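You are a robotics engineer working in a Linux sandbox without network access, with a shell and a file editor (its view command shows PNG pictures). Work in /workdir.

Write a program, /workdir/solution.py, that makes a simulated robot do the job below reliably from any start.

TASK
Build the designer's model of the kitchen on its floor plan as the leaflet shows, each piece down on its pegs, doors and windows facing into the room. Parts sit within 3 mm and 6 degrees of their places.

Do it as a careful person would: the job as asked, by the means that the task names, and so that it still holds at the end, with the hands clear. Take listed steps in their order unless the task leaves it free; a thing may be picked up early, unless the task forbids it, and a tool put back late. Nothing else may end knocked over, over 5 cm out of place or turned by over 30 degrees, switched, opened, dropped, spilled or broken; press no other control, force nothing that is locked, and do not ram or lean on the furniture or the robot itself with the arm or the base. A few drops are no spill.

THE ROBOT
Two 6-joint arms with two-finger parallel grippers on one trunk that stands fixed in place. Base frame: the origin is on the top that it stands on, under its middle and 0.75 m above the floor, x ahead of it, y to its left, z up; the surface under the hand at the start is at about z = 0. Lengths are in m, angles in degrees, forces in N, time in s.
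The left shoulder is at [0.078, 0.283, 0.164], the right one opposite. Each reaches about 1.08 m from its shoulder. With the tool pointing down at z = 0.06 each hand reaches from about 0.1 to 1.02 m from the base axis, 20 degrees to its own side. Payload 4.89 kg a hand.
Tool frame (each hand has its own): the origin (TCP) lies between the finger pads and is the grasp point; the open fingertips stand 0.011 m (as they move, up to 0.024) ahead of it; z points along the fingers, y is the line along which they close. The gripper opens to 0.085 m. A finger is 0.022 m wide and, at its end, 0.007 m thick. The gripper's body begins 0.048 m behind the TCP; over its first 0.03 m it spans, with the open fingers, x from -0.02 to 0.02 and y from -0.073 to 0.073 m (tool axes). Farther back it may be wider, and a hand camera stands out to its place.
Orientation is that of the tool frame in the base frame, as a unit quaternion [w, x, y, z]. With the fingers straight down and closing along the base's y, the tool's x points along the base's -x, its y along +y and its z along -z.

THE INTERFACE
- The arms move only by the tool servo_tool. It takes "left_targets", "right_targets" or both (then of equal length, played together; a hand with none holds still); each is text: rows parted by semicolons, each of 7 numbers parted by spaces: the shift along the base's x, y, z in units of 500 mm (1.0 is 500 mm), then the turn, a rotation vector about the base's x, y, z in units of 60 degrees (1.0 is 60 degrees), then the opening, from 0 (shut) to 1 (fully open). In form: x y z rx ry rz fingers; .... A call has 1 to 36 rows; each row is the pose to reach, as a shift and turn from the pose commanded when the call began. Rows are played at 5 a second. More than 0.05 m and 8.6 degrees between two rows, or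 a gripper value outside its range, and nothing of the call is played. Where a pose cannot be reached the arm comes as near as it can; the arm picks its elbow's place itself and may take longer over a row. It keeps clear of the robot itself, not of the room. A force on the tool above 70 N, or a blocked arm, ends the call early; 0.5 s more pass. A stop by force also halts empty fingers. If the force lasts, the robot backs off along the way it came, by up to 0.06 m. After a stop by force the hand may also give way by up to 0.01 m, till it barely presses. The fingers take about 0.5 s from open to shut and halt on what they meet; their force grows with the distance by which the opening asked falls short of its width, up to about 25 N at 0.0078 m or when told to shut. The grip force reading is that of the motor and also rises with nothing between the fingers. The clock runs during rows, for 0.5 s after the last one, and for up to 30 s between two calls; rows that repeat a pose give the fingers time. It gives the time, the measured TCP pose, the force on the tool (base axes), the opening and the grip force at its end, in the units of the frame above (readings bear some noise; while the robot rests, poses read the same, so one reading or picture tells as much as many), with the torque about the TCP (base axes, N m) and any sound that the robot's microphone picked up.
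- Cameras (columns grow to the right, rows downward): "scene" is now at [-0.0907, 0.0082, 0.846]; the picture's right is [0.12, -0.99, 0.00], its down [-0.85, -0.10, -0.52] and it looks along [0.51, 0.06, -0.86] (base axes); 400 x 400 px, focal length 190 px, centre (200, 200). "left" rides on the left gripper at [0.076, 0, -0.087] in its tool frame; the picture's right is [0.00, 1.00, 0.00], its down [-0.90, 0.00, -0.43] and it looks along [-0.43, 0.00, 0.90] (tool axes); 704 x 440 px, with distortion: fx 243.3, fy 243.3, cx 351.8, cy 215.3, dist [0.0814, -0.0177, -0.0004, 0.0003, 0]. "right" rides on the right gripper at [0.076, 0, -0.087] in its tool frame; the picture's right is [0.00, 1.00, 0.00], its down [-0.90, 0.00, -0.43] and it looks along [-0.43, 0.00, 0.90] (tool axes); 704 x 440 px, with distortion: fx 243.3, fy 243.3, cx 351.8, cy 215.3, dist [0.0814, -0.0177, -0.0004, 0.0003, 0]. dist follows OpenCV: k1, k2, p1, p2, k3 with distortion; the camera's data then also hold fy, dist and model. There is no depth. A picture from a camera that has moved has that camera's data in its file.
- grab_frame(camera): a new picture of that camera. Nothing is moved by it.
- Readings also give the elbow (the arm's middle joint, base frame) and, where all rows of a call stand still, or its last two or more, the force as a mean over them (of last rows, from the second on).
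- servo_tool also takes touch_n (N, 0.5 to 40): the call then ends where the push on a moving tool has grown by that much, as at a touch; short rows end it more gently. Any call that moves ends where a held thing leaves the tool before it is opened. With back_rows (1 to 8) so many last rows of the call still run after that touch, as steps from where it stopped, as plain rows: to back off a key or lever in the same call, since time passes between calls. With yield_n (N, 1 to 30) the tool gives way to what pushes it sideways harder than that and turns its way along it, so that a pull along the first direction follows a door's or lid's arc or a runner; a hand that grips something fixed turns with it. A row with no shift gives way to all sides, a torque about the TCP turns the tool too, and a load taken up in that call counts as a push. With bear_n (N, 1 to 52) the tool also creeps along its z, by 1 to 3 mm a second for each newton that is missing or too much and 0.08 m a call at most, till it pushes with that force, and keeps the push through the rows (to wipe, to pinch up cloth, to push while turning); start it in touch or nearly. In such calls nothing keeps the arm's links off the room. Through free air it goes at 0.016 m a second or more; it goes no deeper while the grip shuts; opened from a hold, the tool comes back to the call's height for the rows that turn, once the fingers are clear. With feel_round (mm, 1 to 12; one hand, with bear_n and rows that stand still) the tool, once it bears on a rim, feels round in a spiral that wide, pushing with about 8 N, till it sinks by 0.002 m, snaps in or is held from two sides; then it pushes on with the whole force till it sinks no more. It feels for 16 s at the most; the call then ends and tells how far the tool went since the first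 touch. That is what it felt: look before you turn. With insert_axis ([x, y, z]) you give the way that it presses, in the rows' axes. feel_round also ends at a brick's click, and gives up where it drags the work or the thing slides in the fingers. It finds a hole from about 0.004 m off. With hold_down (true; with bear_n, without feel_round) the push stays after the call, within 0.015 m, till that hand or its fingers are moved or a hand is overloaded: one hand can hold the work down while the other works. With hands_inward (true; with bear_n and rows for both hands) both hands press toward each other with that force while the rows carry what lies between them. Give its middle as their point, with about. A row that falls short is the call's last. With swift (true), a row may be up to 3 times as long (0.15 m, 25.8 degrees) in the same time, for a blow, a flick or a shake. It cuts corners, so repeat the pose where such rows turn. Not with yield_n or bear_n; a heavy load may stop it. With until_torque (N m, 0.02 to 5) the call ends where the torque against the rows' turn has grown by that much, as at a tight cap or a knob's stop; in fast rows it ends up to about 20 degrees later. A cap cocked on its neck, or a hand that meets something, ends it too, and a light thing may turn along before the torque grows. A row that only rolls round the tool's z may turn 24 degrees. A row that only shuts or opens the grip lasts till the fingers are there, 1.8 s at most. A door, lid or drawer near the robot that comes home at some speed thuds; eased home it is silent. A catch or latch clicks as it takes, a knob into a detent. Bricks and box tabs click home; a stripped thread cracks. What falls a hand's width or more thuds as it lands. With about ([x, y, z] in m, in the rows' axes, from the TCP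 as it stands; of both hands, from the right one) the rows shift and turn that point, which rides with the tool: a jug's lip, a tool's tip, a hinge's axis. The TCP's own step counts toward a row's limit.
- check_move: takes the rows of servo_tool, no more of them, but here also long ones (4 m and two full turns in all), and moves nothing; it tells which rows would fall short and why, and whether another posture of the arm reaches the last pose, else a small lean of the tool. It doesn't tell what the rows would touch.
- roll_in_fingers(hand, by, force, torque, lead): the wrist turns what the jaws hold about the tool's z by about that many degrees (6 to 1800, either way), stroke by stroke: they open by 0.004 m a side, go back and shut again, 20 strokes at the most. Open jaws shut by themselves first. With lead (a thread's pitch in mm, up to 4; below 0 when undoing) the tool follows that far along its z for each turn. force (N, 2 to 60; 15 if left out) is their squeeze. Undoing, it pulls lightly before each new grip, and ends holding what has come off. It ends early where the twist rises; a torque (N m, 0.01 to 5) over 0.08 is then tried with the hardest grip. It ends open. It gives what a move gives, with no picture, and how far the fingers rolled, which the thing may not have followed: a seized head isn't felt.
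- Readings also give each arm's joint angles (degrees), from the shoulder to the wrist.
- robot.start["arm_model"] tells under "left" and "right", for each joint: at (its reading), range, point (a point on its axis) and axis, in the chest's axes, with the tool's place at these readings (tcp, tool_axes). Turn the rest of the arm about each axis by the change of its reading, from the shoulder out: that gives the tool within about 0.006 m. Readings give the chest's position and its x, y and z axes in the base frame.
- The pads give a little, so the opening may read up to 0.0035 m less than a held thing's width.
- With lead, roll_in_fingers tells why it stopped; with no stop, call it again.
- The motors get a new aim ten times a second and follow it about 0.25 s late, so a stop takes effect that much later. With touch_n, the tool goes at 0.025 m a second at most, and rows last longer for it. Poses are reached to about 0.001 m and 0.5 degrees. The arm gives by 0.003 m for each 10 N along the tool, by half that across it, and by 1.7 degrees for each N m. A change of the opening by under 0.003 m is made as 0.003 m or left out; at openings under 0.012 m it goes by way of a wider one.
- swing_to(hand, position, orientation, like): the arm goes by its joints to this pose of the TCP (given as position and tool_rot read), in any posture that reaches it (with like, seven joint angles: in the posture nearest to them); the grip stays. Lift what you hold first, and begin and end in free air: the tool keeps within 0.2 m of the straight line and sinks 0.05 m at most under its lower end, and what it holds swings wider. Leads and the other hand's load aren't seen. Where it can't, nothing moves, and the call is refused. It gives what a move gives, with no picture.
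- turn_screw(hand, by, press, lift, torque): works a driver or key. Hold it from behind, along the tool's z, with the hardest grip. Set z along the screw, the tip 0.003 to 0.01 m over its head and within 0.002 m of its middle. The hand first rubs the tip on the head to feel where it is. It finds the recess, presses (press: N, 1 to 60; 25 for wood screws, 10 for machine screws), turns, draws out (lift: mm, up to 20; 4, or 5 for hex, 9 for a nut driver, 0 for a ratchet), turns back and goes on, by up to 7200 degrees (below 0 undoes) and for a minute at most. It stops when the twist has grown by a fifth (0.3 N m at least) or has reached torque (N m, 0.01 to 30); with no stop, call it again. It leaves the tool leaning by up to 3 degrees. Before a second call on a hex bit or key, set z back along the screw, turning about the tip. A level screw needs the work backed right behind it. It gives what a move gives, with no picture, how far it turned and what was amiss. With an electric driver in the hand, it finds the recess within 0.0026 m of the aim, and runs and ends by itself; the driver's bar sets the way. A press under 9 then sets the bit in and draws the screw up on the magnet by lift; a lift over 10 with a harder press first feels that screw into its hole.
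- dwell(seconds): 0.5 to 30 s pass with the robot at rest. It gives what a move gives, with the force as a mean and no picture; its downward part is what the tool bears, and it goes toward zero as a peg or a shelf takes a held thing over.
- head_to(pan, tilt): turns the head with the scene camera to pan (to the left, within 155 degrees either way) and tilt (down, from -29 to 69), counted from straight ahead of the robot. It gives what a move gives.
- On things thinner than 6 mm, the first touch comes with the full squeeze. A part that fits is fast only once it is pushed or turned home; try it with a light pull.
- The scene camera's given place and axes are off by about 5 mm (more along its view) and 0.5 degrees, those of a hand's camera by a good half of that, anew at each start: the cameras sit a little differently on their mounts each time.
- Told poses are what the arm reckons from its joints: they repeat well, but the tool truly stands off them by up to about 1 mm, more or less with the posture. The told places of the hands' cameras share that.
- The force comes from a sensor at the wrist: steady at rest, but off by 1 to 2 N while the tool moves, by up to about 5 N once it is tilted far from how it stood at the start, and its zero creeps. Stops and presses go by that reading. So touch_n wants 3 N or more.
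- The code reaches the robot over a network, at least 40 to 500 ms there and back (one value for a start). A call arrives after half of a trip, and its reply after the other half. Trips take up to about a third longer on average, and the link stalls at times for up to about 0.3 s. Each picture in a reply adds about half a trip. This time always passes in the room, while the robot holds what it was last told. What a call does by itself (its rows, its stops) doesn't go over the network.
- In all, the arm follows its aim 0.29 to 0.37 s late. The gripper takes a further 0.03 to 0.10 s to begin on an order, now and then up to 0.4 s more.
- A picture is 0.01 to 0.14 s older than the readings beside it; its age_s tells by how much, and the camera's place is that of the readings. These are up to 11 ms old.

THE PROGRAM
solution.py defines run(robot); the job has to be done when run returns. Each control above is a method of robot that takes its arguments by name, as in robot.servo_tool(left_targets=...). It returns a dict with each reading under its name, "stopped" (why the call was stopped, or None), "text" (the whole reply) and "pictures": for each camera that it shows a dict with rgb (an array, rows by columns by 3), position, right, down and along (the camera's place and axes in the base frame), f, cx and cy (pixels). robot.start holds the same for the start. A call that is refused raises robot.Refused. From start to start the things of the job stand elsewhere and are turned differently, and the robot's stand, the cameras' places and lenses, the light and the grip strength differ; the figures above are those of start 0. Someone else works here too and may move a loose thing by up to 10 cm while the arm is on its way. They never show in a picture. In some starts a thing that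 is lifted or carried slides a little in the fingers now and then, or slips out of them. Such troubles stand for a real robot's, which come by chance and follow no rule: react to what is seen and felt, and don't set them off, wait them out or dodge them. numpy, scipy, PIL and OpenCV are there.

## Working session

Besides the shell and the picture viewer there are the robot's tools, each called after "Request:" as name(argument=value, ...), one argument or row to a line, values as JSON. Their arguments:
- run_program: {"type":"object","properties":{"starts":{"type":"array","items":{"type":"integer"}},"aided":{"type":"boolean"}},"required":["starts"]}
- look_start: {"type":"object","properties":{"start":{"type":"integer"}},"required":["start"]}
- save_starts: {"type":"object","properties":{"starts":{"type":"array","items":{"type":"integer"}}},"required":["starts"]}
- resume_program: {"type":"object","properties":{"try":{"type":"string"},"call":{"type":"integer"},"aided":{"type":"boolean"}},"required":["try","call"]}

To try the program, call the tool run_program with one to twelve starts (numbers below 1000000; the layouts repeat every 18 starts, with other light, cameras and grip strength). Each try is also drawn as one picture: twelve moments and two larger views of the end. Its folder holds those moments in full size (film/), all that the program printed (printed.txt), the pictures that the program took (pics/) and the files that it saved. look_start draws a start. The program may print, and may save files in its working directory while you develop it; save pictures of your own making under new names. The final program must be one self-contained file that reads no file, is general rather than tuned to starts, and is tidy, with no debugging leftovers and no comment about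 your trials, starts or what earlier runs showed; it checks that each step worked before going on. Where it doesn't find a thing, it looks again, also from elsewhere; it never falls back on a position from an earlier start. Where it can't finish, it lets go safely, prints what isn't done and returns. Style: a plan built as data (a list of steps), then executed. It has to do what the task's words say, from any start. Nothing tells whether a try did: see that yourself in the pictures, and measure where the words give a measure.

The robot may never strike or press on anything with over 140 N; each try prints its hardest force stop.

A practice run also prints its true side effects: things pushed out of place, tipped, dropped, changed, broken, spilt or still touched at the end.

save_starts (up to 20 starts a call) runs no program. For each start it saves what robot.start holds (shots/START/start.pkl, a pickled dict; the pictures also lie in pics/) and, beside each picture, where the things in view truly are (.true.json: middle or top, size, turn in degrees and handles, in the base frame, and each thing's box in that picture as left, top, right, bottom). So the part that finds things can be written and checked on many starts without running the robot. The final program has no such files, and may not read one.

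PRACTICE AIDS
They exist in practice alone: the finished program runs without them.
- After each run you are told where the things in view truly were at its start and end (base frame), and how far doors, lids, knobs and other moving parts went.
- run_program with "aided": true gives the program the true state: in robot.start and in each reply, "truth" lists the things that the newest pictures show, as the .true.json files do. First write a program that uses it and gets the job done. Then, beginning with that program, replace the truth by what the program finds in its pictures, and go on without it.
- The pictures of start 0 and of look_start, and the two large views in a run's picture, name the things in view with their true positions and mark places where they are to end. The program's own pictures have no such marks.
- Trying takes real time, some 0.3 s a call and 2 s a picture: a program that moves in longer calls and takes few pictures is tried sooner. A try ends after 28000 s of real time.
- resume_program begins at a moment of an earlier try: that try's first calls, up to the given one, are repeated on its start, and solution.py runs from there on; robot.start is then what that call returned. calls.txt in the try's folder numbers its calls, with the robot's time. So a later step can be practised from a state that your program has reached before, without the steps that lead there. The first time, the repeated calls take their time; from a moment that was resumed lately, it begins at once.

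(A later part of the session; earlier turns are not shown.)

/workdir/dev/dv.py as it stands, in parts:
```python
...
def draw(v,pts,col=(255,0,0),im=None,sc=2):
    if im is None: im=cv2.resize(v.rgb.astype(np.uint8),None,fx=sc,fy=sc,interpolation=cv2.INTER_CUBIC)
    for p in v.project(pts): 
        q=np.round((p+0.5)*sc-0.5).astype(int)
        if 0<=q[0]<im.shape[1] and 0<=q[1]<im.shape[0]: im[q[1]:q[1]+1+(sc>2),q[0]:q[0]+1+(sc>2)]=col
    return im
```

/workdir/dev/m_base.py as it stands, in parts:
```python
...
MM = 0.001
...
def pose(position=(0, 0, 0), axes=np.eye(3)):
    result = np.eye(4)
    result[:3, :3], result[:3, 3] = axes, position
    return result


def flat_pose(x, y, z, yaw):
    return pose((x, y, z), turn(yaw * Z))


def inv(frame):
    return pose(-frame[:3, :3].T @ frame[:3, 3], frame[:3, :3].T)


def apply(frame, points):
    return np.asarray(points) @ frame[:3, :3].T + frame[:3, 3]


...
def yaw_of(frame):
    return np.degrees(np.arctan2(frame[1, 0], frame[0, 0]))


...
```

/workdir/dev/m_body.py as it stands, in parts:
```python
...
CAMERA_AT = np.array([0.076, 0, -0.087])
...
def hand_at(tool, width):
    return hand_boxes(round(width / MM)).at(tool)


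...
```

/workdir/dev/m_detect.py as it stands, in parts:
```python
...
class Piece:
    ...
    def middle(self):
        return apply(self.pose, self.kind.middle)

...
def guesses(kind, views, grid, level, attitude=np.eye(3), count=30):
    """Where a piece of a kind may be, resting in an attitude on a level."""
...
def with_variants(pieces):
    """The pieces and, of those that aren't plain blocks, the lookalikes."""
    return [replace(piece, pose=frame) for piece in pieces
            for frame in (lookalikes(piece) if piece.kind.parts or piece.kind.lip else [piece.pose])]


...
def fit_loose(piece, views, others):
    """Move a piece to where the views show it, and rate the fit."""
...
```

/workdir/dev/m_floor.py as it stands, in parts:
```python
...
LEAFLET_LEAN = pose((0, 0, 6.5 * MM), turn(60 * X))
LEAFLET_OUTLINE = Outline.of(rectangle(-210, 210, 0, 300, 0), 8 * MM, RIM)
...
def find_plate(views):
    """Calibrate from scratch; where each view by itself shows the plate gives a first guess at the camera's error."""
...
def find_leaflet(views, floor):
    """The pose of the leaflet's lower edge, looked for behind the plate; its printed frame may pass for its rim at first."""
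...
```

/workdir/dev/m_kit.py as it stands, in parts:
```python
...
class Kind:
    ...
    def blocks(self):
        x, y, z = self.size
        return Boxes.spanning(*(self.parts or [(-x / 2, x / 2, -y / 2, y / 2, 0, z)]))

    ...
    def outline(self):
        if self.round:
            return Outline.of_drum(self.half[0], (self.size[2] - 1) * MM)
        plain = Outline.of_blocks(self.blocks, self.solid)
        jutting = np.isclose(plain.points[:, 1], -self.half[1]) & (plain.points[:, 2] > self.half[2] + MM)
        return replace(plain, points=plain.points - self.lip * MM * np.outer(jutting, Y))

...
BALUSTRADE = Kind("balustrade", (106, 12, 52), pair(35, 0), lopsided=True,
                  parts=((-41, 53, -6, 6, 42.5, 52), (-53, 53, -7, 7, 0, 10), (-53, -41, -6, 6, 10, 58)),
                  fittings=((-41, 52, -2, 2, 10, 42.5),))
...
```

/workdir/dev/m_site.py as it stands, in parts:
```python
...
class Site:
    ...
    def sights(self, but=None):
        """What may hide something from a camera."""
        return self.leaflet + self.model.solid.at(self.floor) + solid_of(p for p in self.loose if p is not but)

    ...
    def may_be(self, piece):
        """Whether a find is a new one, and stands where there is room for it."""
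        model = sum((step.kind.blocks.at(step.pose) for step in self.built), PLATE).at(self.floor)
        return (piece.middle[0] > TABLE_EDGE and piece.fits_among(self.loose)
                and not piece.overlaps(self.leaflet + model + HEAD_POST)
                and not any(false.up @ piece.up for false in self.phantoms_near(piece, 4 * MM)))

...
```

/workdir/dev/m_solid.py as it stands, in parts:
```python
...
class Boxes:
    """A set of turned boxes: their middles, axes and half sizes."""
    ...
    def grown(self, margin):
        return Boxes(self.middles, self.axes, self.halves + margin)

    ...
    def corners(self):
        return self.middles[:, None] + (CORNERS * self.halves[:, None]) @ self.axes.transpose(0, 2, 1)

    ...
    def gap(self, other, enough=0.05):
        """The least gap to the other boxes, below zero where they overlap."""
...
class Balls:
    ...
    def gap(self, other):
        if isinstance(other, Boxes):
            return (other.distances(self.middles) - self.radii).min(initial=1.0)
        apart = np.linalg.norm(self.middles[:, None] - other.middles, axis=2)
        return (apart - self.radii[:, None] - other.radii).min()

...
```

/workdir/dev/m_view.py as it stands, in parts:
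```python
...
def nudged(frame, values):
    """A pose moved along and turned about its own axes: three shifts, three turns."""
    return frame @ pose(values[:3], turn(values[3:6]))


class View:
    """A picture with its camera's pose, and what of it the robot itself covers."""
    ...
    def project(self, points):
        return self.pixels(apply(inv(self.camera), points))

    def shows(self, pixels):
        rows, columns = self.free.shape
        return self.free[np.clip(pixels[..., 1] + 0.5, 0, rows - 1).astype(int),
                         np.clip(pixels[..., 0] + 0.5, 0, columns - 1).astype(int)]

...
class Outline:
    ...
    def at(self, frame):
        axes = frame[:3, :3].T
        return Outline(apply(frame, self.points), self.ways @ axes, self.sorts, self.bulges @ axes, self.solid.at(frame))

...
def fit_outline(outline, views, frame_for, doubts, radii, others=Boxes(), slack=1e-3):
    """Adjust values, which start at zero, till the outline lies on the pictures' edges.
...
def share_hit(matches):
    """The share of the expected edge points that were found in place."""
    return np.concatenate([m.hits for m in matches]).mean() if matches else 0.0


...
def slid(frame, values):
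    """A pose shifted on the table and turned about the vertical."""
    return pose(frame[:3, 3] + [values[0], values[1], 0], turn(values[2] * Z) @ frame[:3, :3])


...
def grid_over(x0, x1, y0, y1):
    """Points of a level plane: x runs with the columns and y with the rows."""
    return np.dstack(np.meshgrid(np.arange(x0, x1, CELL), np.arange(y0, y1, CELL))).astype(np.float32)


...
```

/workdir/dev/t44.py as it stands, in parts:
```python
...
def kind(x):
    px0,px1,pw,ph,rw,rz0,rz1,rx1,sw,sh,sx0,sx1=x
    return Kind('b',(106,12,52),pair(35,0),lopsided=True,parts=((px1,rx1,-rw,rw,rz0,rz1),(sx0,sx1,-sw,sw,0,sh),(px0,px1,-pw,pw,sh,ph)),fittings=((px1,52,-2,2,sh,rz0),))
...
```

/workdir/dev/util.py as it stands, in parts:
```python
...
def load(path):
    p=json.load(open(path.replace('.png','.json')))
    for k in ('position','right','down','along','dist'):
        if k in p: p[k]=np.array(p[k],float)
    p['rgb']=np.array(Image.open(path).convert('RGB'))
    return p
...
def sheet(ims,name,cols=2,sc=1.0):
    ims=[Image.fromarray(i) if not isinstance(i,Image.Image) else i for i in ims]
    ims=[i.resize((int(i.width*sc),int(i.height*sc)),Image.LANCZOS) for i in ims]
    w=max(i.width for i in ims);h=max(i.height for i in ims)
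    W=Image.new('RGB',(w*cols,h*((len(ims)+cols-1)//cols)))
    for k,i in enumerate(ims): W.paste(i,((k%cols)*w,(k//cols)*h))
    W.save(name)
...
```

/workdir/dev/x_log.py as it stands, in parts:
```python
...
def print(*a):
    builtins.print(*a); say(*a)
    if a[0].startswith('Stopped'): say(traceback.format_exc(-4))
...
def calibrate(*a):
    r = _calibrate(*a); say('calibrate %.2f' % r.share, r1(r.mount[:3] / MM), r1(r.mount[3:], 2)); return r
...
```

```bash
cd /workdir; cat dev/m_view.py; cat dev/dv.py dev/util.py; head -30 runs/043_start300/calls.txt | cut -c1-200; cat runs/043_start300/pics/006_right.json
```

```text
# ----------------------------------------------------------------------------
# Pictures, and fitting the edges of a known shape to them
# ----------------------------------------------------------------------------

def nudged(frame, values):
    """A pose moved along and turned about its own axes: three shifts, three turns."""
    return frame @ pose(values[:3], turn(values[3:6]))


class View:
    """A picture with its camera's pose, and what of it the robot itself covers."""

    def __init__(self, picture, mount=np.zeros(6), covers=()):
        self.rgb = picture["rgb"].astype(np.float32)
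        self.focal = np.array([picture["f"], picture.get("fy", picture["f"])])
        self.centre = np.array([picture["cx"], picture["cy"]])
        self.lens = np.asarray(picture.get("dist", np.zeros(5)), float)
        axes = np.column_stack([picture["right"], picture["down"], picture["along"]])
        self.told = pose(picture["position"], Rotation.from_matrix(axes).as_matrix())
        self.camera = nudged(self.told, mount)
        self.free = self.uncovered(covers)

    @property
    def eye(self):
        return self.camera[:3, 3]

    def uncovered(self, covers, coarse=4):
        rows, columns = self.rgb.shape[:2]
        grid = np.mgrid[:rows:coarse, :columns:coarse][::-1].transpose(1, 2, 0) + (coarse - 1) / 2
        matrix = np.array([[self.focal[0], 0, self.centre[0]], [0, self.focal[1], self.centre[1]], Z])
        flat = cv2.undistortPoints(grid.reshape(-1, 1, 2), matrix, self.lens).reshape(-1, 2)
        far = apply(self.camera, unit(np.column_stack([flat, np.ones(len(flat))])))
        covered = np.zeros(len(far), bool)
        for solid in covers:
            covered |= solid.hide(self.eye, far)
        covered = ndimage.binary_dilation(covered.reshape(grid.shape[:2]))
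        free = ~np.kron(covered, np.ones((coarse, coarse), bool))[:rows, :columns]
        free[:3] = free[-3:] = free[:, :3] = free[:, -3:] = False
        return free

    def pixels(self, points):
        """Where points of the camera's own frame show; off the picture if they don't."""
        depth = points[..., 2]
        x, y = (points[..., i] / np.maximum(depth, 1e-6) for i in (0, 1))
        square = x * x + y * y
        shown = (depth > 0.01) & (square < 3.0)
        square = np.minimum(square, 3.0)
        k1, k2, p1, p2, k3 = self.lens
        bulge = 1 + square * (k1 + square * (k2 + square * k3))
        bent = np.stack([x * bulge + 2 * p1 * x * y + p2 * (square + 2 * x * x),
                         y * bulge + 2 * p2 * x * y + p1 * (square + 2 * y * y)], axis=-1)
        return np.where(shown[..., None], bent * self.focal + self.centre, -50.0)

    def project(self, points):
        return self.pixels(apply(inv(self.camera), points))

    def shows(self, pixels):
        rows, columns = self.free.shape
        return self.free[np.clip(pixels[..., 1] + 0.5, 0, rows - 1).astype(int),
                         np.clip(pixels[..., 0] + 0.5, 0, columns - 1).astype(int)]

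    def colours(self, pixels, how=cv2.INTER_CUBIC):
        maps = pixels.reshape(-1, pixels.shape[-2], 2).astype(np.float32)
        found = cv2.remap(self.rgb, maps, None, how, borderMode=cv2.BORDER_REPLICATE)
        return found.reshape(*pixels.shape[:-1], 3)

    def find_edges(self, pixels, normals, radius, rising):
        """Along each normal: the offset of the best edge within the radius, its strength and its log contrast."""
        steps = np.arange(-radius - 3, radius + 3.01, 0.5)
        lines = pixels[:, None] + steps[:, None] * normals[:, None]
        sideways = (normals[:, ::-1] * [1, -1])[:, None]
        profile = sum(self.colours(lines + shift * sideways) for shift in (-1, 0, 1)) / 3
        slope = 2 * ndimage.gaussian_filter1d(profile, 1.3, axis=1, order=1)
        strength = np.where(rising[:, None], np.maximum(slope @ [0.2, 0.3, 0.5], 0), np.sqrt((slope ** 2).mean(2)))
        before, here, after = strength[:, 5:-7], strength[:, 6:-6], strength[:, 7:-5]
        offsets = steps[6:-6]
        peak = (here >= before) & (here > after)
        merit = peak * np.sqrt(here) * np.exp(-(offsets / radius) ** 2)
        best = np.arange(len(pixels)), merit.argmax(1)
        bend = np.minimum(before[best] - 2 * here[best] + after[best], -1e-6)
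        fine = 0.25 * (before[best] - after[best]) / bend
        level = np.log(np.maximum(profile.mean(2), 3))
        contrast = np.clip(level[best[0], best[1] + 11] - level[best[0], best[1] + 1], -1.3, 1.3)
        return offsets[best[1]] + np.clip(fine, -0.25, 0.25), here[best] * peak[best], contrast


# Sorts of edges: a body's; the rim of a bright, flat area; an inked line round such an area.  The last
# two run counter-clockwise.  In a blurred picture an inked line shows some pixels to its bright side,
# and any other edge some to its dark side for each unit of log contrast.
BODY, RIM, INK = range(3)
FAINT_EDGE, BLUR_SHIFTS, BLUR_DOUBTS = 2.0, np.array([0.6, 0.3]), (0.3, 0.15)


@dataclass
class Outline:
    """Sample points on a shape's edges, with each edge's direction and sort, and the shape's solid."""
    points: np.ndarray
    ways: np.ndarray
    sorts: np.ndarray
    bulges: np.ndarray       # on a round side its normal, for it shows as an edge only to a grazing look
    solid: Boxes = field(default_factory=Boxes)

    @classmethod
    def of(cls, edges, step, sort):
        points, ways = [], []
        for start, end in np.asarray(edges, float):
            length = np.linalg.norm(end - start)
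            inset = min(1.5 * MM, 0.3 * length) * unit(end - start)
            samples = spaced(start + inset, end - inset, min(step, max(length / 6, 2 * MM)))
            points += list(samples)
            ways += [unit(end - start)] * len(samples)
        return cls(np.reshape(points, (-1, 3)), np.reshape(ways, (-1, 3)), np.full(len(points), sort),
                   np.zeros((len(points), 3)))

    @classmethod
    def of_blocks(cls, blocks, solid):
        """The outer edges of blocks that may adjoin each other."""
        edges = [(corners[i], corners[i | bit]) for corners in blocks.corners()
                 for bit in (4, 2, 1) for i in range(8) if not i & bit]
        whole = cls.of(edges, 3 * MM, BODY)
        first, second = np.roll(whole.ways, 1, axis=1), np.roll(whole.ways, 2, axis=1)
        filled = sum((solid.distances(whole.points + 0.6 * MM * (a * first + b * second)) == 0).any(0)
                     for a in (-1, 1) for b in (-1, 1))
        return cls(*(column[filled == 1] for column in whole.columns), solid)

    @classmethod
    def of_drum(cls, radius, height):
        """The two rims and the side of an upright cylinder."""
        spokes = np.array([turn(angle * Z) @ X for angle in range(0, 360, 12)])
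        core = Boxes([height / 2 * Z] * 6, [turn(angle * Z) for angle in range(0, 90, 15)],
                     [(0.7 * radius, 0.7 * radius, height / 2)] * 6)
        rim = cls(radius * spokes, np.cross(Z, spokes), np.full(len(spokes), BODY), 0 * spokes)
        side = replace(rim, ways=0 * spokes + Z, bulges=spokes)
        return sum((side.at(pose(part * height * Z)) for part in np.linspace(0.1, 0.9, 7)),
                   replace(rim, solid=core) + rim.at(pose(height * Z)))

    @property
    def columns(self):
        return self.points, self.ways, self.sorts, self.bulges

    def __add__(self, other):
        return Outline(*map(np.concatenate, zip(self.columns, other.columns)), self.solid + other.solid)

    def at(self, frame):
        axes = frame[:3, :3].T
        return Outline(apply(frame, self.points), self.ways @ axes, self.sorts, self.bulges @ axes, self.solid.at(frame))

    def seen(self, view, frame, others):
        """The samples that a view shows of the shape at a pose."""
        points = apply(frame, self.points)
        across = unit(np.cross(self.points - apply(inv(frame), view.eye), self.ways))
        grazed = np.linalg.norm(np.cross(across, self.bulges), axis=1) < np.sin(np.radians(6))
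        index = np.flatnonzero(view.shows(view.project(points)) & grazed)
        blockers = self.solid.grown(-0.15 * MM).at(frame) + others
        return index[~blockers.hide(view.eye, points[index])]

    def crowded(self, view, frame, index):
        """Which of some samples lie on inner edges, too near the shape's border to show apart from it."""
        eye = apply(inv(frame), view.eye)
        rays = unit(self.points[index] - eye)
        pixel = unit(np.cross(rays, self.ways[index])) / view.focal[0]
        near, far = (self.solid.hide(eye, eye + rays + count * pixel) & self.solid.hide(eye, eye + rays - count * pixel)
                     for count in (0.05, 3.5))
        return near & ~far


@dataclass
class Match:
    """What one view says about an outline: for each sample, where the edge was found."""
    view: View
    index: np.ndarray
    normals: np.ndarray
    found: np.ndarray
    strength: np.ndarray
    blur: np.ndarray         # how each of the two blur shifts bears on each sample
    misses: np.ndarray = None

    @property
    def hits(self):
        return (self.strength > FAINT_EDGE) & (np.abs(self.misses) < 1.0)

    @property
    def closeness(self):
        return (self.strength > FAINT_EDGE) / (1 + (self.misses / 0.4) ** 2)


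def match_edges(outline, view, frame, others, radius, shift):
    index = outline.seen(view, frame, others)
    points = apply(frame, outline.points[index])
    pixels = view.project(points)
    tangents = view.project(points + MM * outline.ways[index] @ frame[:3, :3].T) - pixels
    scale = MM * view.focal[0] / np.linalg.norm(points - view.eye, axis=1)
    keep = np.linalg.norm(tangents, axis=1) > 0.3 * scale
    if (outline.sorts == BODY).all():
        keep &= ~outline.crowded(view, frame, index)
    index, pixels, normals = index[keep], pixels[keep] + shift, unit(tangents[keep])[:, ::-1] * [1, -1]
    if len(index) < 3:
        return None
    offsets, strength, contrast = view.find_edges(pixels, normals, radius, outline.sorts[index] != BODY)
    inked = outline.sorts[index] == INK
    return Match(view, index, normals, pixels + offsets[:, None] * normals, strength,
                 np.column_stack([inked, -contrast * ~inked]))


def fit_outline(outline, views, frame_for, doubts, radii, others=Boxes(), slack=1e-3):
    """Adjust values, which start at zero, till the outline lies on the pictures' edges.

    frame_for(values, view) is the shape's pose as that view sees it; doubts tell how far each value may
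    well be off, and slack how many pixels each picture may be; radii are the search widths, in pixels,
    of the successive rounds.  Returns the values and the last round's matches.
    """
    count, steps = len(doubts), np.diag(doubts) * 1e-3
    doubts = np.r_[doubts, BLUR_DOUBTS, np.full(2 * len(views), slack)]
    values, matches = np.zeros(len(doubts)), []

    def misses_at(trial):
        return np.concatenate([((m.view.project(apply(frame_for(trial, m.view), outline.points[m.index])) - m.found)
                                * m.normals).sum(1) + m.blur @ BLUR_SHIFTS for m in matches])

    for radius in radii:
        matches = [match_edges(outline, view, frame_for(values[:count], view), others, radius, shift)
                   for view, shift in zip(views, values[count + 2:].reshape(-1, 2))]
        matches = [m for m in matches if m]
        if not matches:
            break
        misses = misses_at(values[:count])
        plain = np.vstack([np.hstack([m.blur] + [m.normals * (view is m.view) for view in views]) for m in matches])
        slopes = np.column_stack([(misses_at(values[:count] + step) - misses) / step.sum() for step in steps] + [plain])
        misses += plain @ values[count:]
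        trust = np.clip((np.concatenate([m.strength for m in matches]) - FAINT_EDGE) / 6, 0, 1)
        change = np.zeros(len(doubts))
        for softness in np.array([0.5, 0.3, 0.2, 0.15, 0.15]) * radius + 0.15:
            weights = trust / (1 + ((misses + slopes @ change) / softness) ** 2) ** 2
            stiffness = slopes.T @ (weights[:, None] * slopes) + np.diag(doubts ** -2)
            change = -np.linalg.solve(stiffness, slopes.T @ (weights * misses) + values / doubts ** 2)
        values = values + change
        ends = np.cumsum([len(m.index) for m in matches])[:-1]
        for m, part in zip(matches, np.split(misses + slopes @ change, ends)):
            m.misses = part
    return values[:count], matches


def share_hit(matches):
    """The share of the expected edge points that were found in place."""
    return np.concatenate([m.hits for m in matches]).mean() if matches else 0.0


@dataclass
class Fit:
    """A fitted pose, and how the pictures bear it out."""
    pose: np.ndarray
    index: np.ndarray        # the outline's samples that should show,
    hits: np.ndarray         # whether each was found in place,
    axes: np.ndarray         # and along which of the shape's axes its edge runs
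    closeness: float         # like the share, but with near misses counting for less

    @property
    def count(self):
        return len(self.hits)

    @property
    def share(self):
        return self.hits.sum() / max(self.count, 1)

    @property
    def even_share(self):
        """The share, with the short edges counting about as much as the long ones."""
        weights = 1 / (np.bincount(self.axes)[self.axes] + 10)
        return weights @ self.hits / max(weights.sum(), 1e-6)

    @property
    def merit(self):
        """The even share, taken with doubt where few points show."""
        return self.even_share * self.count / (self.count + 12)

    @property
    def odds(self):
        """How much the points speak for this pose rather than for chance, as a logarithm."""
        return np.where(self.hits, 0.7, -1.7).sum()


def fit_pose(outline, views, guess, doubts, radii, others=Boxes(), about=(0, 0, 0), slack=1e-3):
    """Fit a shape's whole pose; the doubts are along and about its own axes, at a point of it."""
    def frame_for(values, _=None):
        return nudged(guess @ pose(about), values) @ pose(np.negative(about))

    values, matches = fit_outline(outline, views, frame_for, doubts, radii, others, slack)
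    index = np.array([k for m in matches for k in m.index], int)
    return Fit(frame_for(values), index, np.array([hit for m in matches for hit in m.hits], bool),
               np.abs(outline.ways[index]).argmax(1), sum(m.closeness.sum() for m in matches) / max(len(index), 1))


def slid(frame, values):
    """A pose shifted on the table and turned about the vertical."""
    return pose(frame[:3, 3] + [values[0], values[1], 0], turn(values[2] * Z) @ frame[:3, :3])


CELL = 2 * MM


def grid_over(x0, x1, y0, y1):
    """Points of a level plane: x runs with the columns and y with the rows."""
    return np.dstack(np.meshgrid(np.arange(x0, x1, CELL), np.arange(y0, y1, CELL))).astype(np.float32)


def edge_field(views, height, grid):
    """Edges at a height on which the views agree, as complex numbers at twice their normal's angle."""
    points = np.dstack([grid, np.full(grid.shape[:2], height, np.float32)])
    total, weight = np.zeros(grid.shape[:2], np.complex64), np.full(grid.shape[:2], 0.5, np.float32)
    for view in views:
        coarse = view.project(points[::4, ::4]).astype(np.float32)
        near = (np.linalg.norm(points[::4, ::4] - view.eye, axis=2) < 0.55) & view.shows(coarse)
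        if not near.any():
            continue
        part = tuple(slice(4 * span.start, 4 * span.stop) for span in ndimage.find_objects(near.astype(int))[0])
        pixels = view.project(points[part])
        level = cv2.GaussianBlur(np.log(view.colours(pixels, cv2.INTER_LINEAR) + 12), (0, 0), 0.6)
        slope = cv2.Sobel(level, -1, 1, 0, scale=1 / 8) + 1j * cv2.Sobel(level, -1, 0, 1, scale=1 / 8)
        square = (slope ** 2).sum(2) / 3
        shown = cv2.erode(view.shows(pixels).astype(np.uint8), np.ones((5, 5)))
        total[part] += shown * square / (cv2.dilate(np.abs(square), np.ones((3, 3))) + 0.04 ** 2)
        weight[part] += shown
    return total / weight


class Turned:
    """An edge field laid anew along a yaw, for scoring rectangles that are turned that way."""

    def __init__(self, edges, grid, yaw):
        rows, columns = edges.shape
        self.yaw, axes = yaw, turn(yaw * Z)[:2, :2]
        corners = np.array([(0, 0), (columns, 0), (0, rows), (columns, rows)]) @ axes
        first, size = corners.min(0), np.ptp(corners, axis=0).astype(int) + 1
        self.frame = flat_pose(*(grid[0, 0] + CELL * axes @ first), 0, yaw)
        across = (edges * np.exp(-2j * np.radians(yaw))).real.astype(np.float32)
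        self.across = cv2.warpAffine(across, np.column_stack([axes, axes @ first]), tuple(size),
                                     flags=cv2.INTER_LINEAR | cv2.WARP_INVERSE_MAP)

    def sides(self, x0, x1, y0, y1):
        """For each cell as the origin: how well each side of a rectangle, in mm, lies on an edge."""
        x0, x1, y0, y1 = np.multiply((x0, x1, y0, y1), MM / CELL)
        along_y = cv2.blur(self.across, (1, int(y1 - y0 - 1) | 1))
        along_x = cv2.blur(-self.across, (int(x1 - x0 - 1) | 1, 1))
        x, y = (x0 + x1) / 2, (y0 + y1) / 2
        return [cv2.warpAffine(image, np.array([(1, 0, -dx), (0, 1, -dy)]), image.shape[::-1])
                for image, dx, dy in ((along_y, x0, y), (along_y, x1, y), (along_x, x, y0), (along_x, x, y1))]

    def place(self, row, column):
        return self.frame @ pose((column * CELL, row * CELL, 0))
import sys,pickle,glob,time,os
sys.path.insert(0,'/workdir/dev')
from util import sheet,gam,Image
MODS=[m for m in ['base','solid','body','view','kit','floor','face','detect','lean','arm','plan','grip','site','move','find','hand','work'] if os.path.exists(f'/workdir/dev/m_{m}.py')]
exec(compile(''.join(open(os.environ.get('SRC','/workdir/dev')+f'/m_{m}.py').read() for m in MODS),'sol','exec'),globals())
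SH={'left':np.array([0.06,0.42,0.164]),'right':np.array([0.06,-0.42,0.164])}
def tool_of(r,side):
    q=r[side+'_tool_rot']; return pose(r[side+'_position'],Rotation.from_quat([*q[1:],q[0]]).as_matrix())
def survey(s): return pickle.load(open(f'/workdir/runs/{"007" if s<9 else "008"}_start{s}/survey.pkl','rb'))
def mkview(x,mount=np.zeros(6)):
    r=x['r'];side=x['side'];other='left' if side=='right' else 'right'
    cov=[hand_at(tool_of(r,side),r[side+'_width'])[:-2].grown(0.001),hand_at(tool_of(r,other),r[other+'_width'])]+[Posture(SH[k],tool_of(r,k)).links for k in SH]
    v=View(x['pic'],mount,cov); v.side=side; return v
def truth(o):
    d={}
    for x in o:
        for t in x['truth'] or []: d[(t['name'].replace('model ',''),tuple(t['centre']))]=t
    return d
def draw(v,pts,col=(255,0,0),im=None,sc=2):
    if im is None: im=cv2.resize(v.rgb.astype(np.uint8),None,fx=sc,fy=sc,interpolation=cv2.INTER_CUBIC)
    for p in v.project(pts): 
        q=np.round((p+0.5)*sc-0.5).astype(int)
        if 0<=q[0]<im.shape[1] and 0<=q[1]<im.shape[0]: im[q[1]:q[1]+1+(sc>2),q[0]:q[0]+1+(sc>2)]=col
    return im
import numpy as np, cv2, json, pickle
from PIL import Image
def load(path):
    p=json.load(open(path.replace('.png','.json')))
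    for k in ('position','right','down','along','dist'):
        if k in p: p[k]=np.array(p[k],float)
    p['rgb']=np.array(Image.open(path).convert('RGB'))
    return p
def K(p): return np.array([[p['f'],0,p['cx']],[0,p.get('fy',p['f']),p['cy']],[0,0,1.]])
def Rm(p):
    R=np.array([p['right'],p['down'],p['along']]); u,s,v=np.linalg.svd(R); return u@v
def ray(p,uv):
    uv=np.array(uv,float).reshape(-1,1,2)
    n=cv2.undistortPoints(uv,K(p),p.get('dist',np.zeros(5))).reshape(-1,2)
    return np.c_[n,np.ones(len(n))]@Rm(p)
def onz(p,uv,z):
    d=ray(p,uv); t=(z-p['position'][2])/d[:,2]; return p['position']+d*t[:,None]
def proj(p,X):
    X=np.array(X,float).reshape(-1,3); c=(X-p['position'])@Rm(p).T
    return cv2.projectPoints(c,np.zeros(3),np.zeros(3),K(p),p.get('dist',np.zeros(5)))[0].reshape(-1,2)
def tri(obs):
    A=np.zeros((3,3));b=np.zeros(3)
    for p,uv in obs:
        d=ray(p,uv)[0]; d/=np.linalg.norm(d); M=np.eye(3)-np.outer(d,d); A+=M;b+=M@p['position']
    return np.linalg.solve(A,b)
def sheet(ims,name,cols=2,sc=1.0):
    ims=[Image.fromarray(i) if not isinstance(i,Image.Image) else i for i in ims]
    ims=[i.resize((int(i.width*sc),int(i.height*sc)),Image.LANCZOS) for i in ims]
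    w=max(i.width for i in ims);h=max(i.height for i in ims)
    W=Image.new('RGB',(w*cols,h*((len(ims)+cols-1)//cols)))
    for k,i in enumerate(ims): W.paste(i,((k%cols)*w,(k//cols)*h))
    W.save(name)
def gam(im,g=0.6): return (255*(im/255.)**g).astype(np.uint8)
1 1.2 s servo_tool
2 2.4 s servo_tool
3 4.4 s servo_tool
4 7.0 s servo_tool
5 7.2 s grab_frame
6 11.6 s servo_tool
7 11.7 s grab_frame
8 17.2 s servo_tool
9 18.8 s servo_tool
10 18.9 s grab_frame
11 23.0 s servo_tool
12 23.2 s grab_frame
13 54.8 s servo_tool
14 55.0 s grab_frame
15 57.5 s servo_tool
16 57.6 s grab_frame
17 60.3 s servo_tool
18 60.5 s grab_frame
19 64.6 s servo_tool
20 64.8 s grab_frame
21 69.5 s servo_tool
22 69.6 s grab_frame
23 72.3 s servo_tool
24 72.5 s grab_frame
25 76.3 s servo_tool
26 76.5 s grab_frame
27 80.8 s servo_tool
28 80.9 s grab_frame
29 86.4 s servo_tool
30 88.0 s servo_tool
{"position": [0.2797, 0.001, 0.3785], "right": [0.001, 1.0, -0.0007], "down": [0.9639, -0.0008, 0.2662], "along": [0.2662, -0.0009, -0.9639], "f": 243.3, "cx": 351.8, "cy": 215.3, "fy": 243.3, "dist": [0.0814, -0.0177, -0.0004, 0.0003, 0], "model": "radial", "age_s": 0.039}
```

```bash
cd /workdir; cat dev/m_floor.py; python - <<'EOF'
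import sys; sys.path.insert(0,'dev')
from util import *
ims=[load('runs/043_start300/pics/%03d_right.png'%k)['rgb'] for k in (20,23,25,28)]
sheet(ims,'/workdir/o.png',2,1)
EOF
```

```text
# ----------------------------------------------------------------------------
# The floor plan and the leaflet
# ----------------------------------------------------------------------------

def rectangle(x0, x1, y0, y1, z):
    """The edges of a level rectangle, given in mm, counter-clockwise."""
    corners = np.array([(x0, y0, z), (x1, y0, z), (x1, y1, z), (x0, y1, z)]) * MM
    return list(zip(corners, np.roll(corners, -1, axis=0)))


def plate_outline(footprints):
    """The floor plan's sheet, whose drawing is shrunk with it to lie just inside the plate's edges."""
    shrink = 1 - SHEET_INSET / np.abs(PLATE_SPAN)
    inked = [edge for span in footprints for edge in rectangle(*span * shrink, PLATE_TOP)]
    return Outline.of(rectangle(*PLATE_SPAN * shrink, PLATE_TOP), 4 * MM, RIM) + Outline.of(inked, 4 * MM, INK)


FOOTPRINTS = [step.footprint for step in PLAN if step.at[2] == PLATE_TOP]
LARGE_FOOTPRINTS = [(x0, x1, y0, y1) for x0, x1, y0, y1 in FOOTPRINTS if min(x1 - x0, y1 - y0) > 18 and max(x1 - x0, y1 - y0) > 40]
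PLATE_ROUGH, PLATE_FINE = plate_outline(LARGE_FOOTPRINTS), plate_outline(FOOTPRINTS)
LEAFLET_LEAN = pose((0, 0, 6.5 * MM), turn(60 * X))
LEAFLET_OUTLINE = Outline.of(rectangle(-210, 210, 0, 300, 0), 8 * MM, RIM)
LEAFLET_SOLID = (Boxes.spanning((-211, 211, -2, 303, -8, 1)).at(LEAFLET_LEAN)
                 + Boxes.spanning((-211, 211, -2, 197, 0, 8), (-211, 211, 60, 197, 0, 100), (-211, 211, 130, 180, 100, 230)))


def spot_plate(views, yaws, rises):
    """The plate's rough pose, at one of some yaws and heights: where its rim and its large footprints show best."""
    grid, best = grid_over(-0.05, 0.75, -0.42, 0.42), (-np.inf, None)
    for rise in rises:
        edges = edge_field(views, PLATE_TOP * MM + rise, grid)
        for yaw in yaws:
            laid = Turned(edges, grid, yaw)
            scores = sum(sum(laid.sides(*span)) for span in [PLATE_SPAN, *LARGE_FOOTPRINTS])
            if scores.max() > best[0]:
                best = scores.max(), shifted(laid.place(*np.unravel_index(scores.argmax(), scores.shape)), rise * Z)
    return best[1]


Calibration = collections.namedtuple("Calibration", "share floor mount")


def calibrate(views, floor, mount, first_radii):
    """The plate's pose and one camera's error on its mount, from views at several yaws and first guesses."""
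    doubts = [10 * MM, 10 * MM, 3] + [4 * MM] * 3 + [0.5] * 3
    for outline, radii in (PLATE_ROUGH, first_radii), (PLATE_FINE, (2, 1.5, 1.5)):
        def as_seen(values, view):
            return view.camera @ inv(nudged(view.told, mount + values[3:])) @ slid(floor, values)

        values, matches = fit_outline(outline, views, as_seen, doubts, radii)
        floor, mount = slid(floor, values), mount + values[3:]
    return Calibration(share_hit(matches), floor, mount)


def find_plate(views):
    """Calibrate from scratch; where each view by itself shows the plate gives a first guess at the camera's error."""
    rough = spot_plate(views, range(0, 360, 2), [0])
    seen = [spot_plate([view], yaw_of(rough) + np.arange(-3, 4), np.arange(-16, 17, 4) * MM) for view in views]
    slopes = np.vstack([np.column_stack([X, Y, -view.told[:3, :3]]) for view in views])
    x, y, *shift = np.linalg.lstsq(slopes, np.concatenate([frame[:3, 3] for frame in seen]), rcond=None)[0]
    starts = (rough, np.zeros(6)), (pose((x, y, 0), seen[0][:3, :3]), np.r_[shift, 0, 0, 0])
    return max((calibrate(views, *start, (10, 8, 5, 3)) for start in starts), key=lambda found: found.share)


def find_leaflet(views, floor):
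    """The pose of the leaflet's lower edge, looked for behind the plate; its printed frame may pass for its rim at first."""
    def best_of(guesses, radii):
        found = []
        for guess in guesses:
            values, matches = fit_outline(LEAFLET_OUTLINE, views, lambda v, _: slid(guess, v) @ LEAFLET_LEAN,
                                          [0.03, 0.03, 6], radii)
            found.append((share_hit(matches), slid(guess, values)))
        return max(found, key=lambda item: item[0])[1]

    rough = best_of([floor @ pose((x, y, 0)) for x in (-0.04, -0.013, 0.013, 0.04) for y in (0.15, 0.175, 0.2)],
                    (20, 12, 8, 5, 3))
    return best_of([rough @ pose(x * X) for x in (-0.011, 0, 0.011)], (3, 2))
```

View /workdir/o.png

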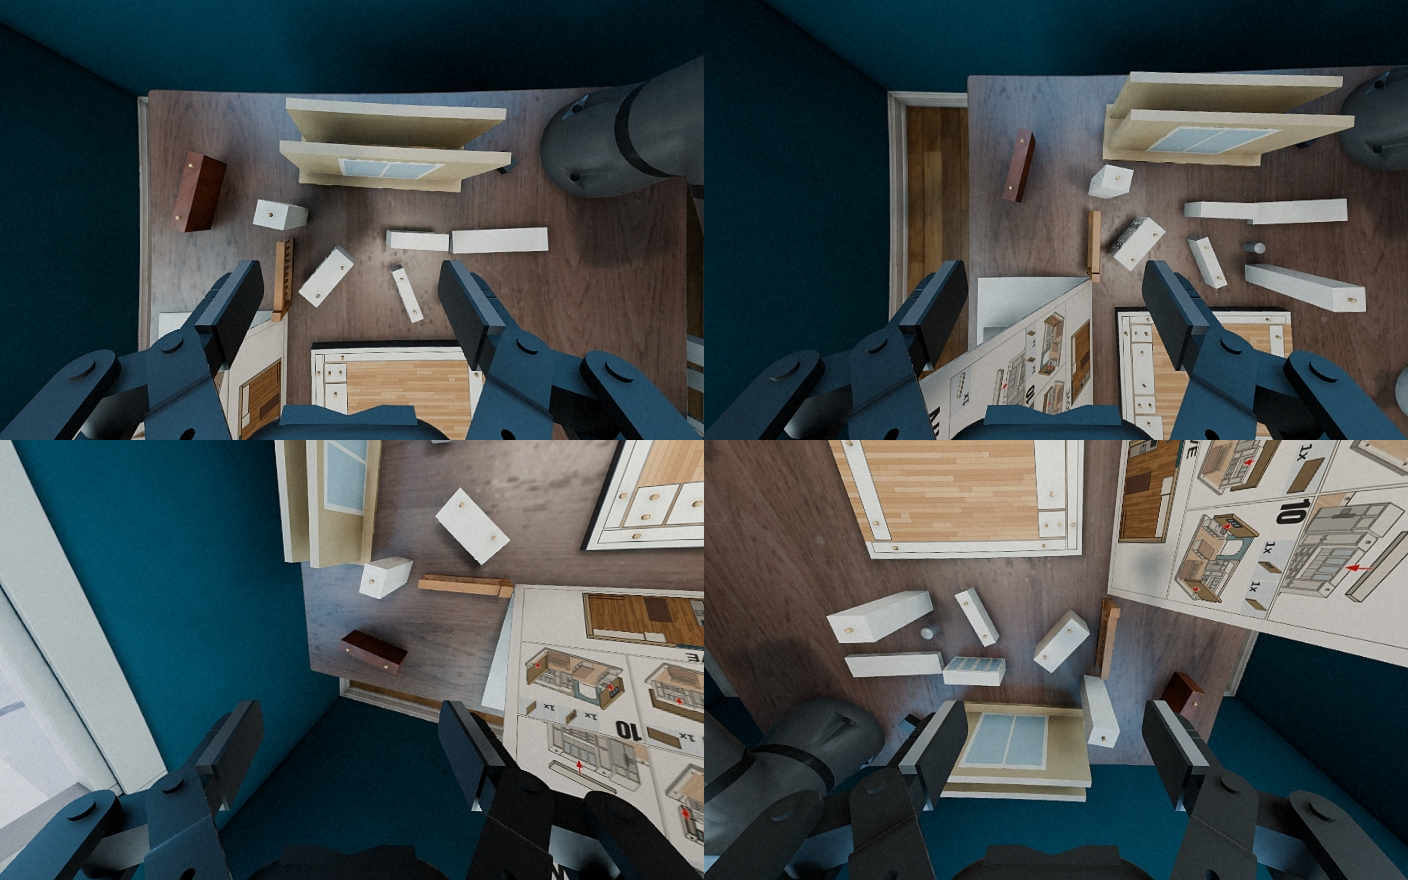

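```bash
cd /workdir; export OMP_NUM_THREADS=1 OPENBLAS_NUM_THREADS=1
cat > dev/rs.py <<'EOF'
from dv import *
from util import load
CAMT=pose(CAMERA_AT,Rotation.from_matrix(np.column_stack([(0,1,0),(-0.903,0,-0.43),(-0.43,0,0.903)])).as_matrix())
def pics(run): return [f for f in sorted(glob.glob(f'/workdir/runs/{run}/pics/*.png'),key=lambda f:int(os.path.basename(f).split('_')[0])) if not os.path.basename(f).startswith('000')]
def view_of(f,mount=np.zeros(6),width=0.085):
    p=load(f); v=View(p); tool=v.told@inv(CAMT); v=View(p,mount,[hand_at(tool,width)[:-2].grown(MM)]); v.f=f; return v
def resurvey(run):
    fs=pics(run); views=[]; mounts={}
    for side in 'right','left':
        n=0
        while side in fs[n]: n+=1
        own=[view_of(f) for f in fs[:n][:10]]; fs=fs[n:]
        first=find_plate(own[:4]); second=calibrate(own,first.floor,first.mount,(3,2))
        _,floor,mounts[side]=second if second.share>first.share-0.1 else first
        for v in own: v.camera=nudged(v.told,mounts[side])
        views+=own
    return floor,mounts,views
def cached(run):
    fn=f'/tmp/rs_{run}.pkl'
    if not os.path.exists(fn):
        floor,mounts,views=resurvey(run); pickle.dump((floor,mounts,[v.f for v in views]),open(fn,'wb'))
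    floor,mounts,fs=pickle.load(open(fn,'rb'))
    return floor,mounts,[view_of(f,mounts['left' if 'left' in f else 'right']) for f in fs]
if __name__=='__main__':
    t0=time.time()
    floor,mounts,views=cached('043_start300'); print(floor[:3,3],yaw_of(floor),mounts,time.time()-t0)
    L=find_leaflet(views,floor); print('leaflet',L[:3,3],yaw_of(L),(inv(floor)@L)[:3,3],time.time()-t0)
    site=Site(floor,L,views)
    for fr in guesses(BALUSTRADE,views,grid_over(0.4,0.7,-0.4,-0.05),0,count=4):
        for p in with_variants([Piece(BALUSTRADE,fr)]):
            g0=p.kind.blocks.at(p.pose).gap(site.leaflet); fit_loose(p,views,site.sights())
            print(p.middle.round(4),round(yaw_of(p.pose)),'%.2f'%p.share,site.may_be(p),'gap %.4f %.4f'%(g0,p.kind.blocks.at(p.pose).gap(site.leaflet)))
    sheet([draw(v,apply(L@LEAFLET_LEAN,LEAFLET_OUTLINE.points)) for v in (views[0],views[8],views[7],views[18])],'/workdir/o.png',2,0.6)
EOF
python dev/rs.py
```

```text
[0.34592305 0.05425589 0.        ] -88.36338472889439 {'right': array([ 0.00042661, -0.00171392,  0.0027137 , -0.01159206, -0.20753551,
       -0.01137899]), 'left': array([-5.43985714e-05,  2.92332905e-04,  8.17016251e-03, -2.78272233e-01,
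        2.84152092e-01, -1.55526703e-02])} 52.12834095954895
leaflet [0.52031387 0.02994865 0.        ] -90.04079409733545 [0.029278   0.17362545 0.        ] 55.26798629760742
[ 0.5203 -0.2283  0.026 ] 88 0.70 False gap -0.0061 -0.0059
[ 0.5202 -0.2289  0.026 ] -92 0.89 False gap -0.0061 -0.0053
[ 0.5198 -0.2422  0.026 ] 88 0.65 True gap 0.0099 0.0081
[ 0.5196 -0.2444  0.026 ] -92 0.57 True gap 0.0099 0.0103
[ 0.5115 -0.2412  0.026 ] 77 0.58 True gap 0.0077 0.0071
[ 0.5114 -0.2412  0.026 ] -102 0.56 True gap 0.0077 0.0072
[ 0.5334 -0.2312  0.026 ] 71 0.57 True gap -0.0025 -0.0023
[ 0.5333 -0.2314  0.026 ] -108 0.57 True gap -0.0025 -0.0022
```

View /workdir/o.png

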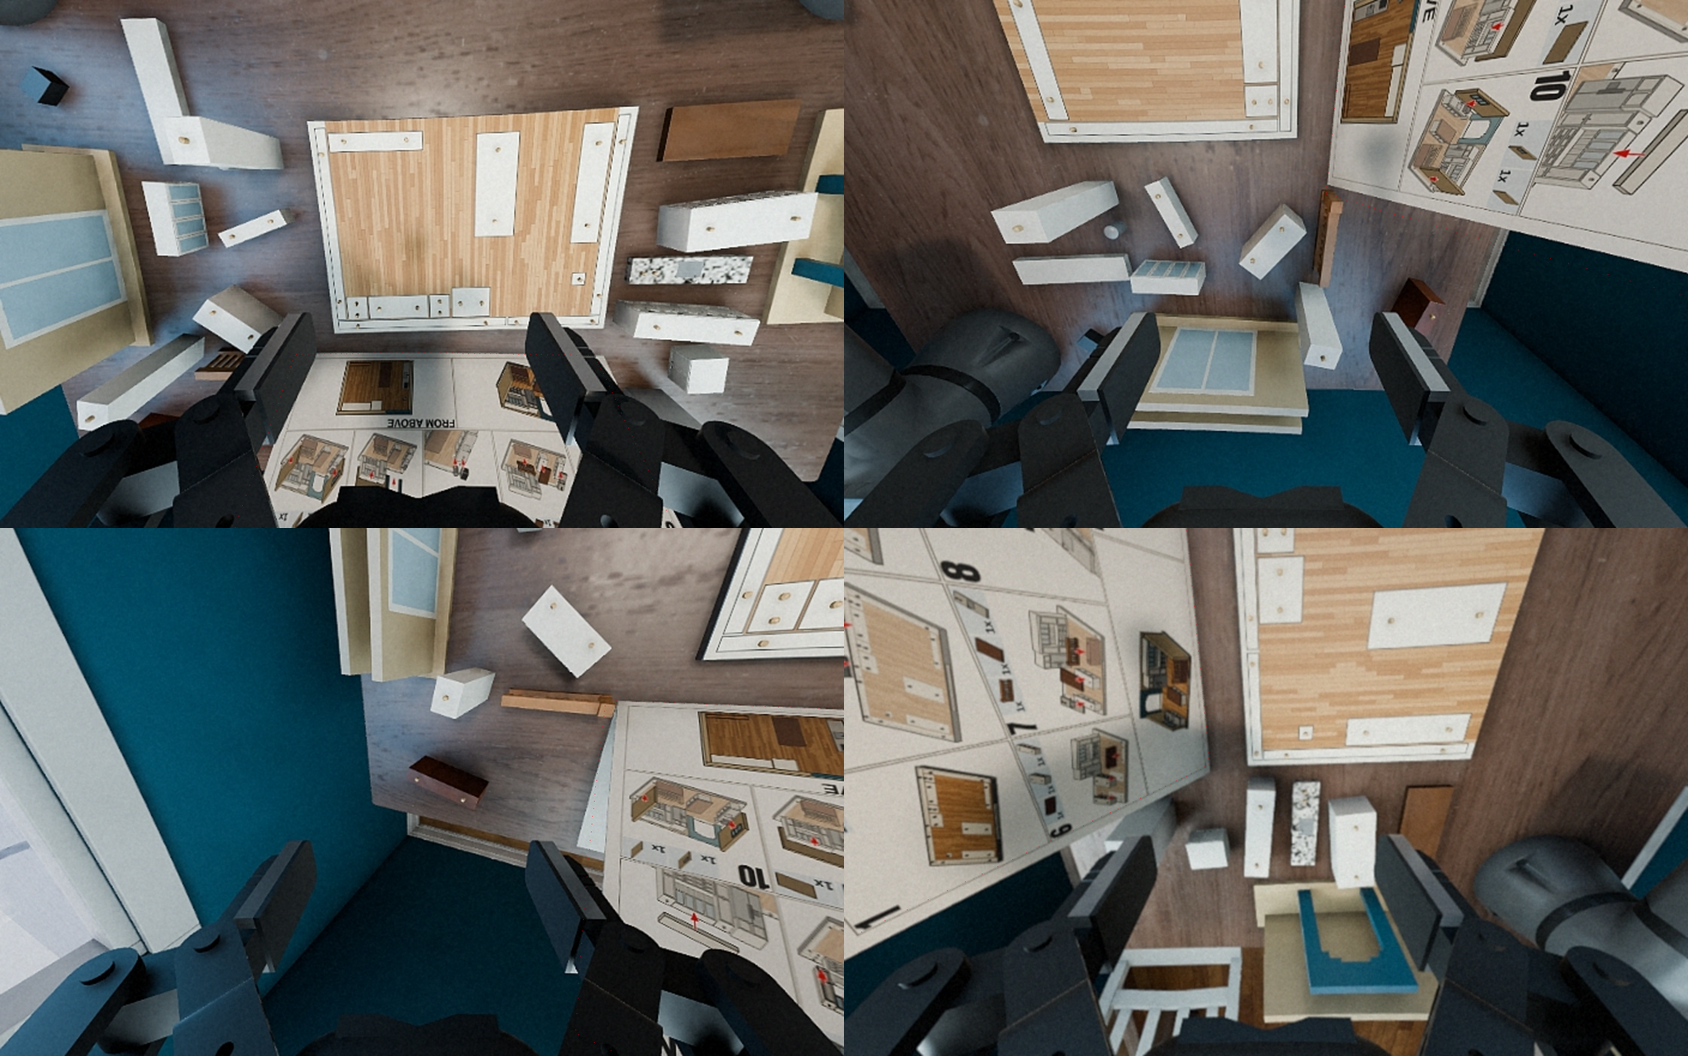

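```bash
cd /workdir; export OMP_NUM_THREADS=1 OPENBLAS_NUM_THREADS=1
cat > dev/a1.py <<'EOF'
from rs import *
floor,mounts,views=cached('043_start300')
L=find_leaflet(views,floor)
for x in np.arange(-0.022,0.0221,0.0055):
    g=L@pose(x*X); values,m=fit_outline(LEAFLET_OUTLINE,views,lambda v,_:slid(g,v)@LEAFLET_LEAN,[0.03,0.03,6],(3,2)); print('%.4f'%x,'%.3f'%share_hit(m),slid(g,values)[:2,3].round(4))
for d in sorted(glob.glob('/workdir/runs/0[34]*/log.pkl'))[-26:]:
    try:
        e=next(e for e in pickle.load(open(d,'rb')) if e[0]!='pic'); B=Boxes(**e[1]['leaflet']); c=B.corners().reshape(-1,3); n=int(d.split('start')[1].split('/')[0])
        print(n,n%18,'leaflet x0 %.4f y %.4f'%(c[:,0].min(),c[:,1].mean()),'floor',e[1]['floor'][:2,3].round(4))
    except Exception as x: print(d,x)
p=Piece(BALUSTRADE,flat_pose(0.5202,-0.2289,0,-92)); fit_loose(p,views,Boxes())
c=np.array([0.52,-0.178,0.01]); fs=pics('043_start300'); import json
best=sorted(fs,key=lambda f:np.linalg.norm(np.array(json.load(open(f.replace('.png','.json')))['position'])-c))[:40]
ims=[]; eyes=[]
for f in best:
    v=view_of(f,mounts['left' if 'left' in f else 'right']); u=v.project(c[None])
    if not v.shows(u)[0] or any(np.linalg.norm(e-v.eye)<0.04 for e in eyes): continue
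    eyes.append(v.eye)
    v.rgb=gam(v.rgb,0.7).astype(np.float32)
    im=draw(v,apply(L@LEAFLET_LEAN,LEAFLET_OUTLINE.points),sc=4); im=draw(v,apply(p.pose,p.kind.outline.points),(0,255,0),im,4)
    im=np.pad(im,((200,200),(200,200),(0,0))); x,y=(u[0]*4).astype(int); ims.append(im[y:y+400,x:x+400])
    if len(ims)==6: break
sheet(ims,'/workdir/o.png',3,1)
EOF
python dev/a1.py
```

```text
-0.0220 0.783 [0.5204 0.0512]
-0.0165 0.676 [0.5203 0.0464]
-0.0110 0.818 [0.5203 0.0411]
-0.0055 0.650 [0.5203 0.0363]
-0.0000 0.828 [0.5203 0.0299]
0.0055 0.670 [0.5203 0.0247]
0.0110 0.660 [0.5202 0.0188]
0.0165 0.672 [0.5203 0.0133]
0.0220 0.678 [0.5203 0.0084]
26 8 leaflet x0 0.5059 y 0.0534 floor [0.3582 0.0493]
27 9 leaflet x0 0.5181 y 0.0395 floor [0.3376 0.0397]
27 9 leaflet x0 0.5181 y 0.0395 floor [0.337  0.0394]
20 2 leaflet x0 0.5175 y 0.0398 floor [0.35   0.0577]
108 0 leaflet x0 0.5001 y 0.0344 floor [0.3459 0.0442]
109 1 leaflet x0 0.5168 y 0.0397 floor [0.3629 0.0497]
111 3 leaflet x0 0.5181 y 0.0392 floor [0.3513 0.0401]
116 8 leaflet x0 0.5052 y 0.0538 floor [0.3576 0.0499]
119 11 leaflet x0 0.4182 y -0.0491 floor [ 0.2632 -0.0702]
120 12 leaflet x0 0.5177 y 0.0397 floor [0.3462 0.0538]
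200 2 leaflet x0 0.5177 y 0.0285 floor [0.3494 0.0574]
202 4 leaflet x0 0.5179 y 0.0398 floor [0.3625 0.0532]
203 5 leaflet x0 0.5159 y -0.0490 floor [ 0.3601 -0.0495]
204 6 leaflet x0 0.5174 y -0.0099 floor [0.3641 0.0036]
205 7 leaflet x0 0.5179 y 0.0402 floor [0.3679 0.0372]
207 9 leaflet x0 0.5175 y 0.0406 floor [0.3367 0.0405]
208 10 leaflet x0 0.5187 y -0.0601 floor [ 0.3539 -0.0584]
211 13 leaflet x0 0.5022 y -0.0469 floor [ 0.3493 -0.0571]
212 14 leaflet x0 0.5176 y 0.0398 floor [0.3604 0.057 ]
213 15 leaflet x0 0.5096 y 0.0483 floor [0.3574 0.0261]
214 16 leaflet x0 0.5170 y 0.0401 floor [0.3684 0.0362]
215 17 leaflet x0 0.5176 y 0.0395 floor [0.3483 0.0372]
217 1 leaflet x0 0.5175 y 0.0400 floor [0.3643 0.0508]
219 3 leaflet x0 0.5186 y 0.0405 floor [0.3519 0.0413]
225 9 leaflet x0 0.5189 y 0.0401 floor [0.3378 0.0401]
231 15 leaflet x0 0.5091 y 0.0492 floor [0.3571 0.0265]
```

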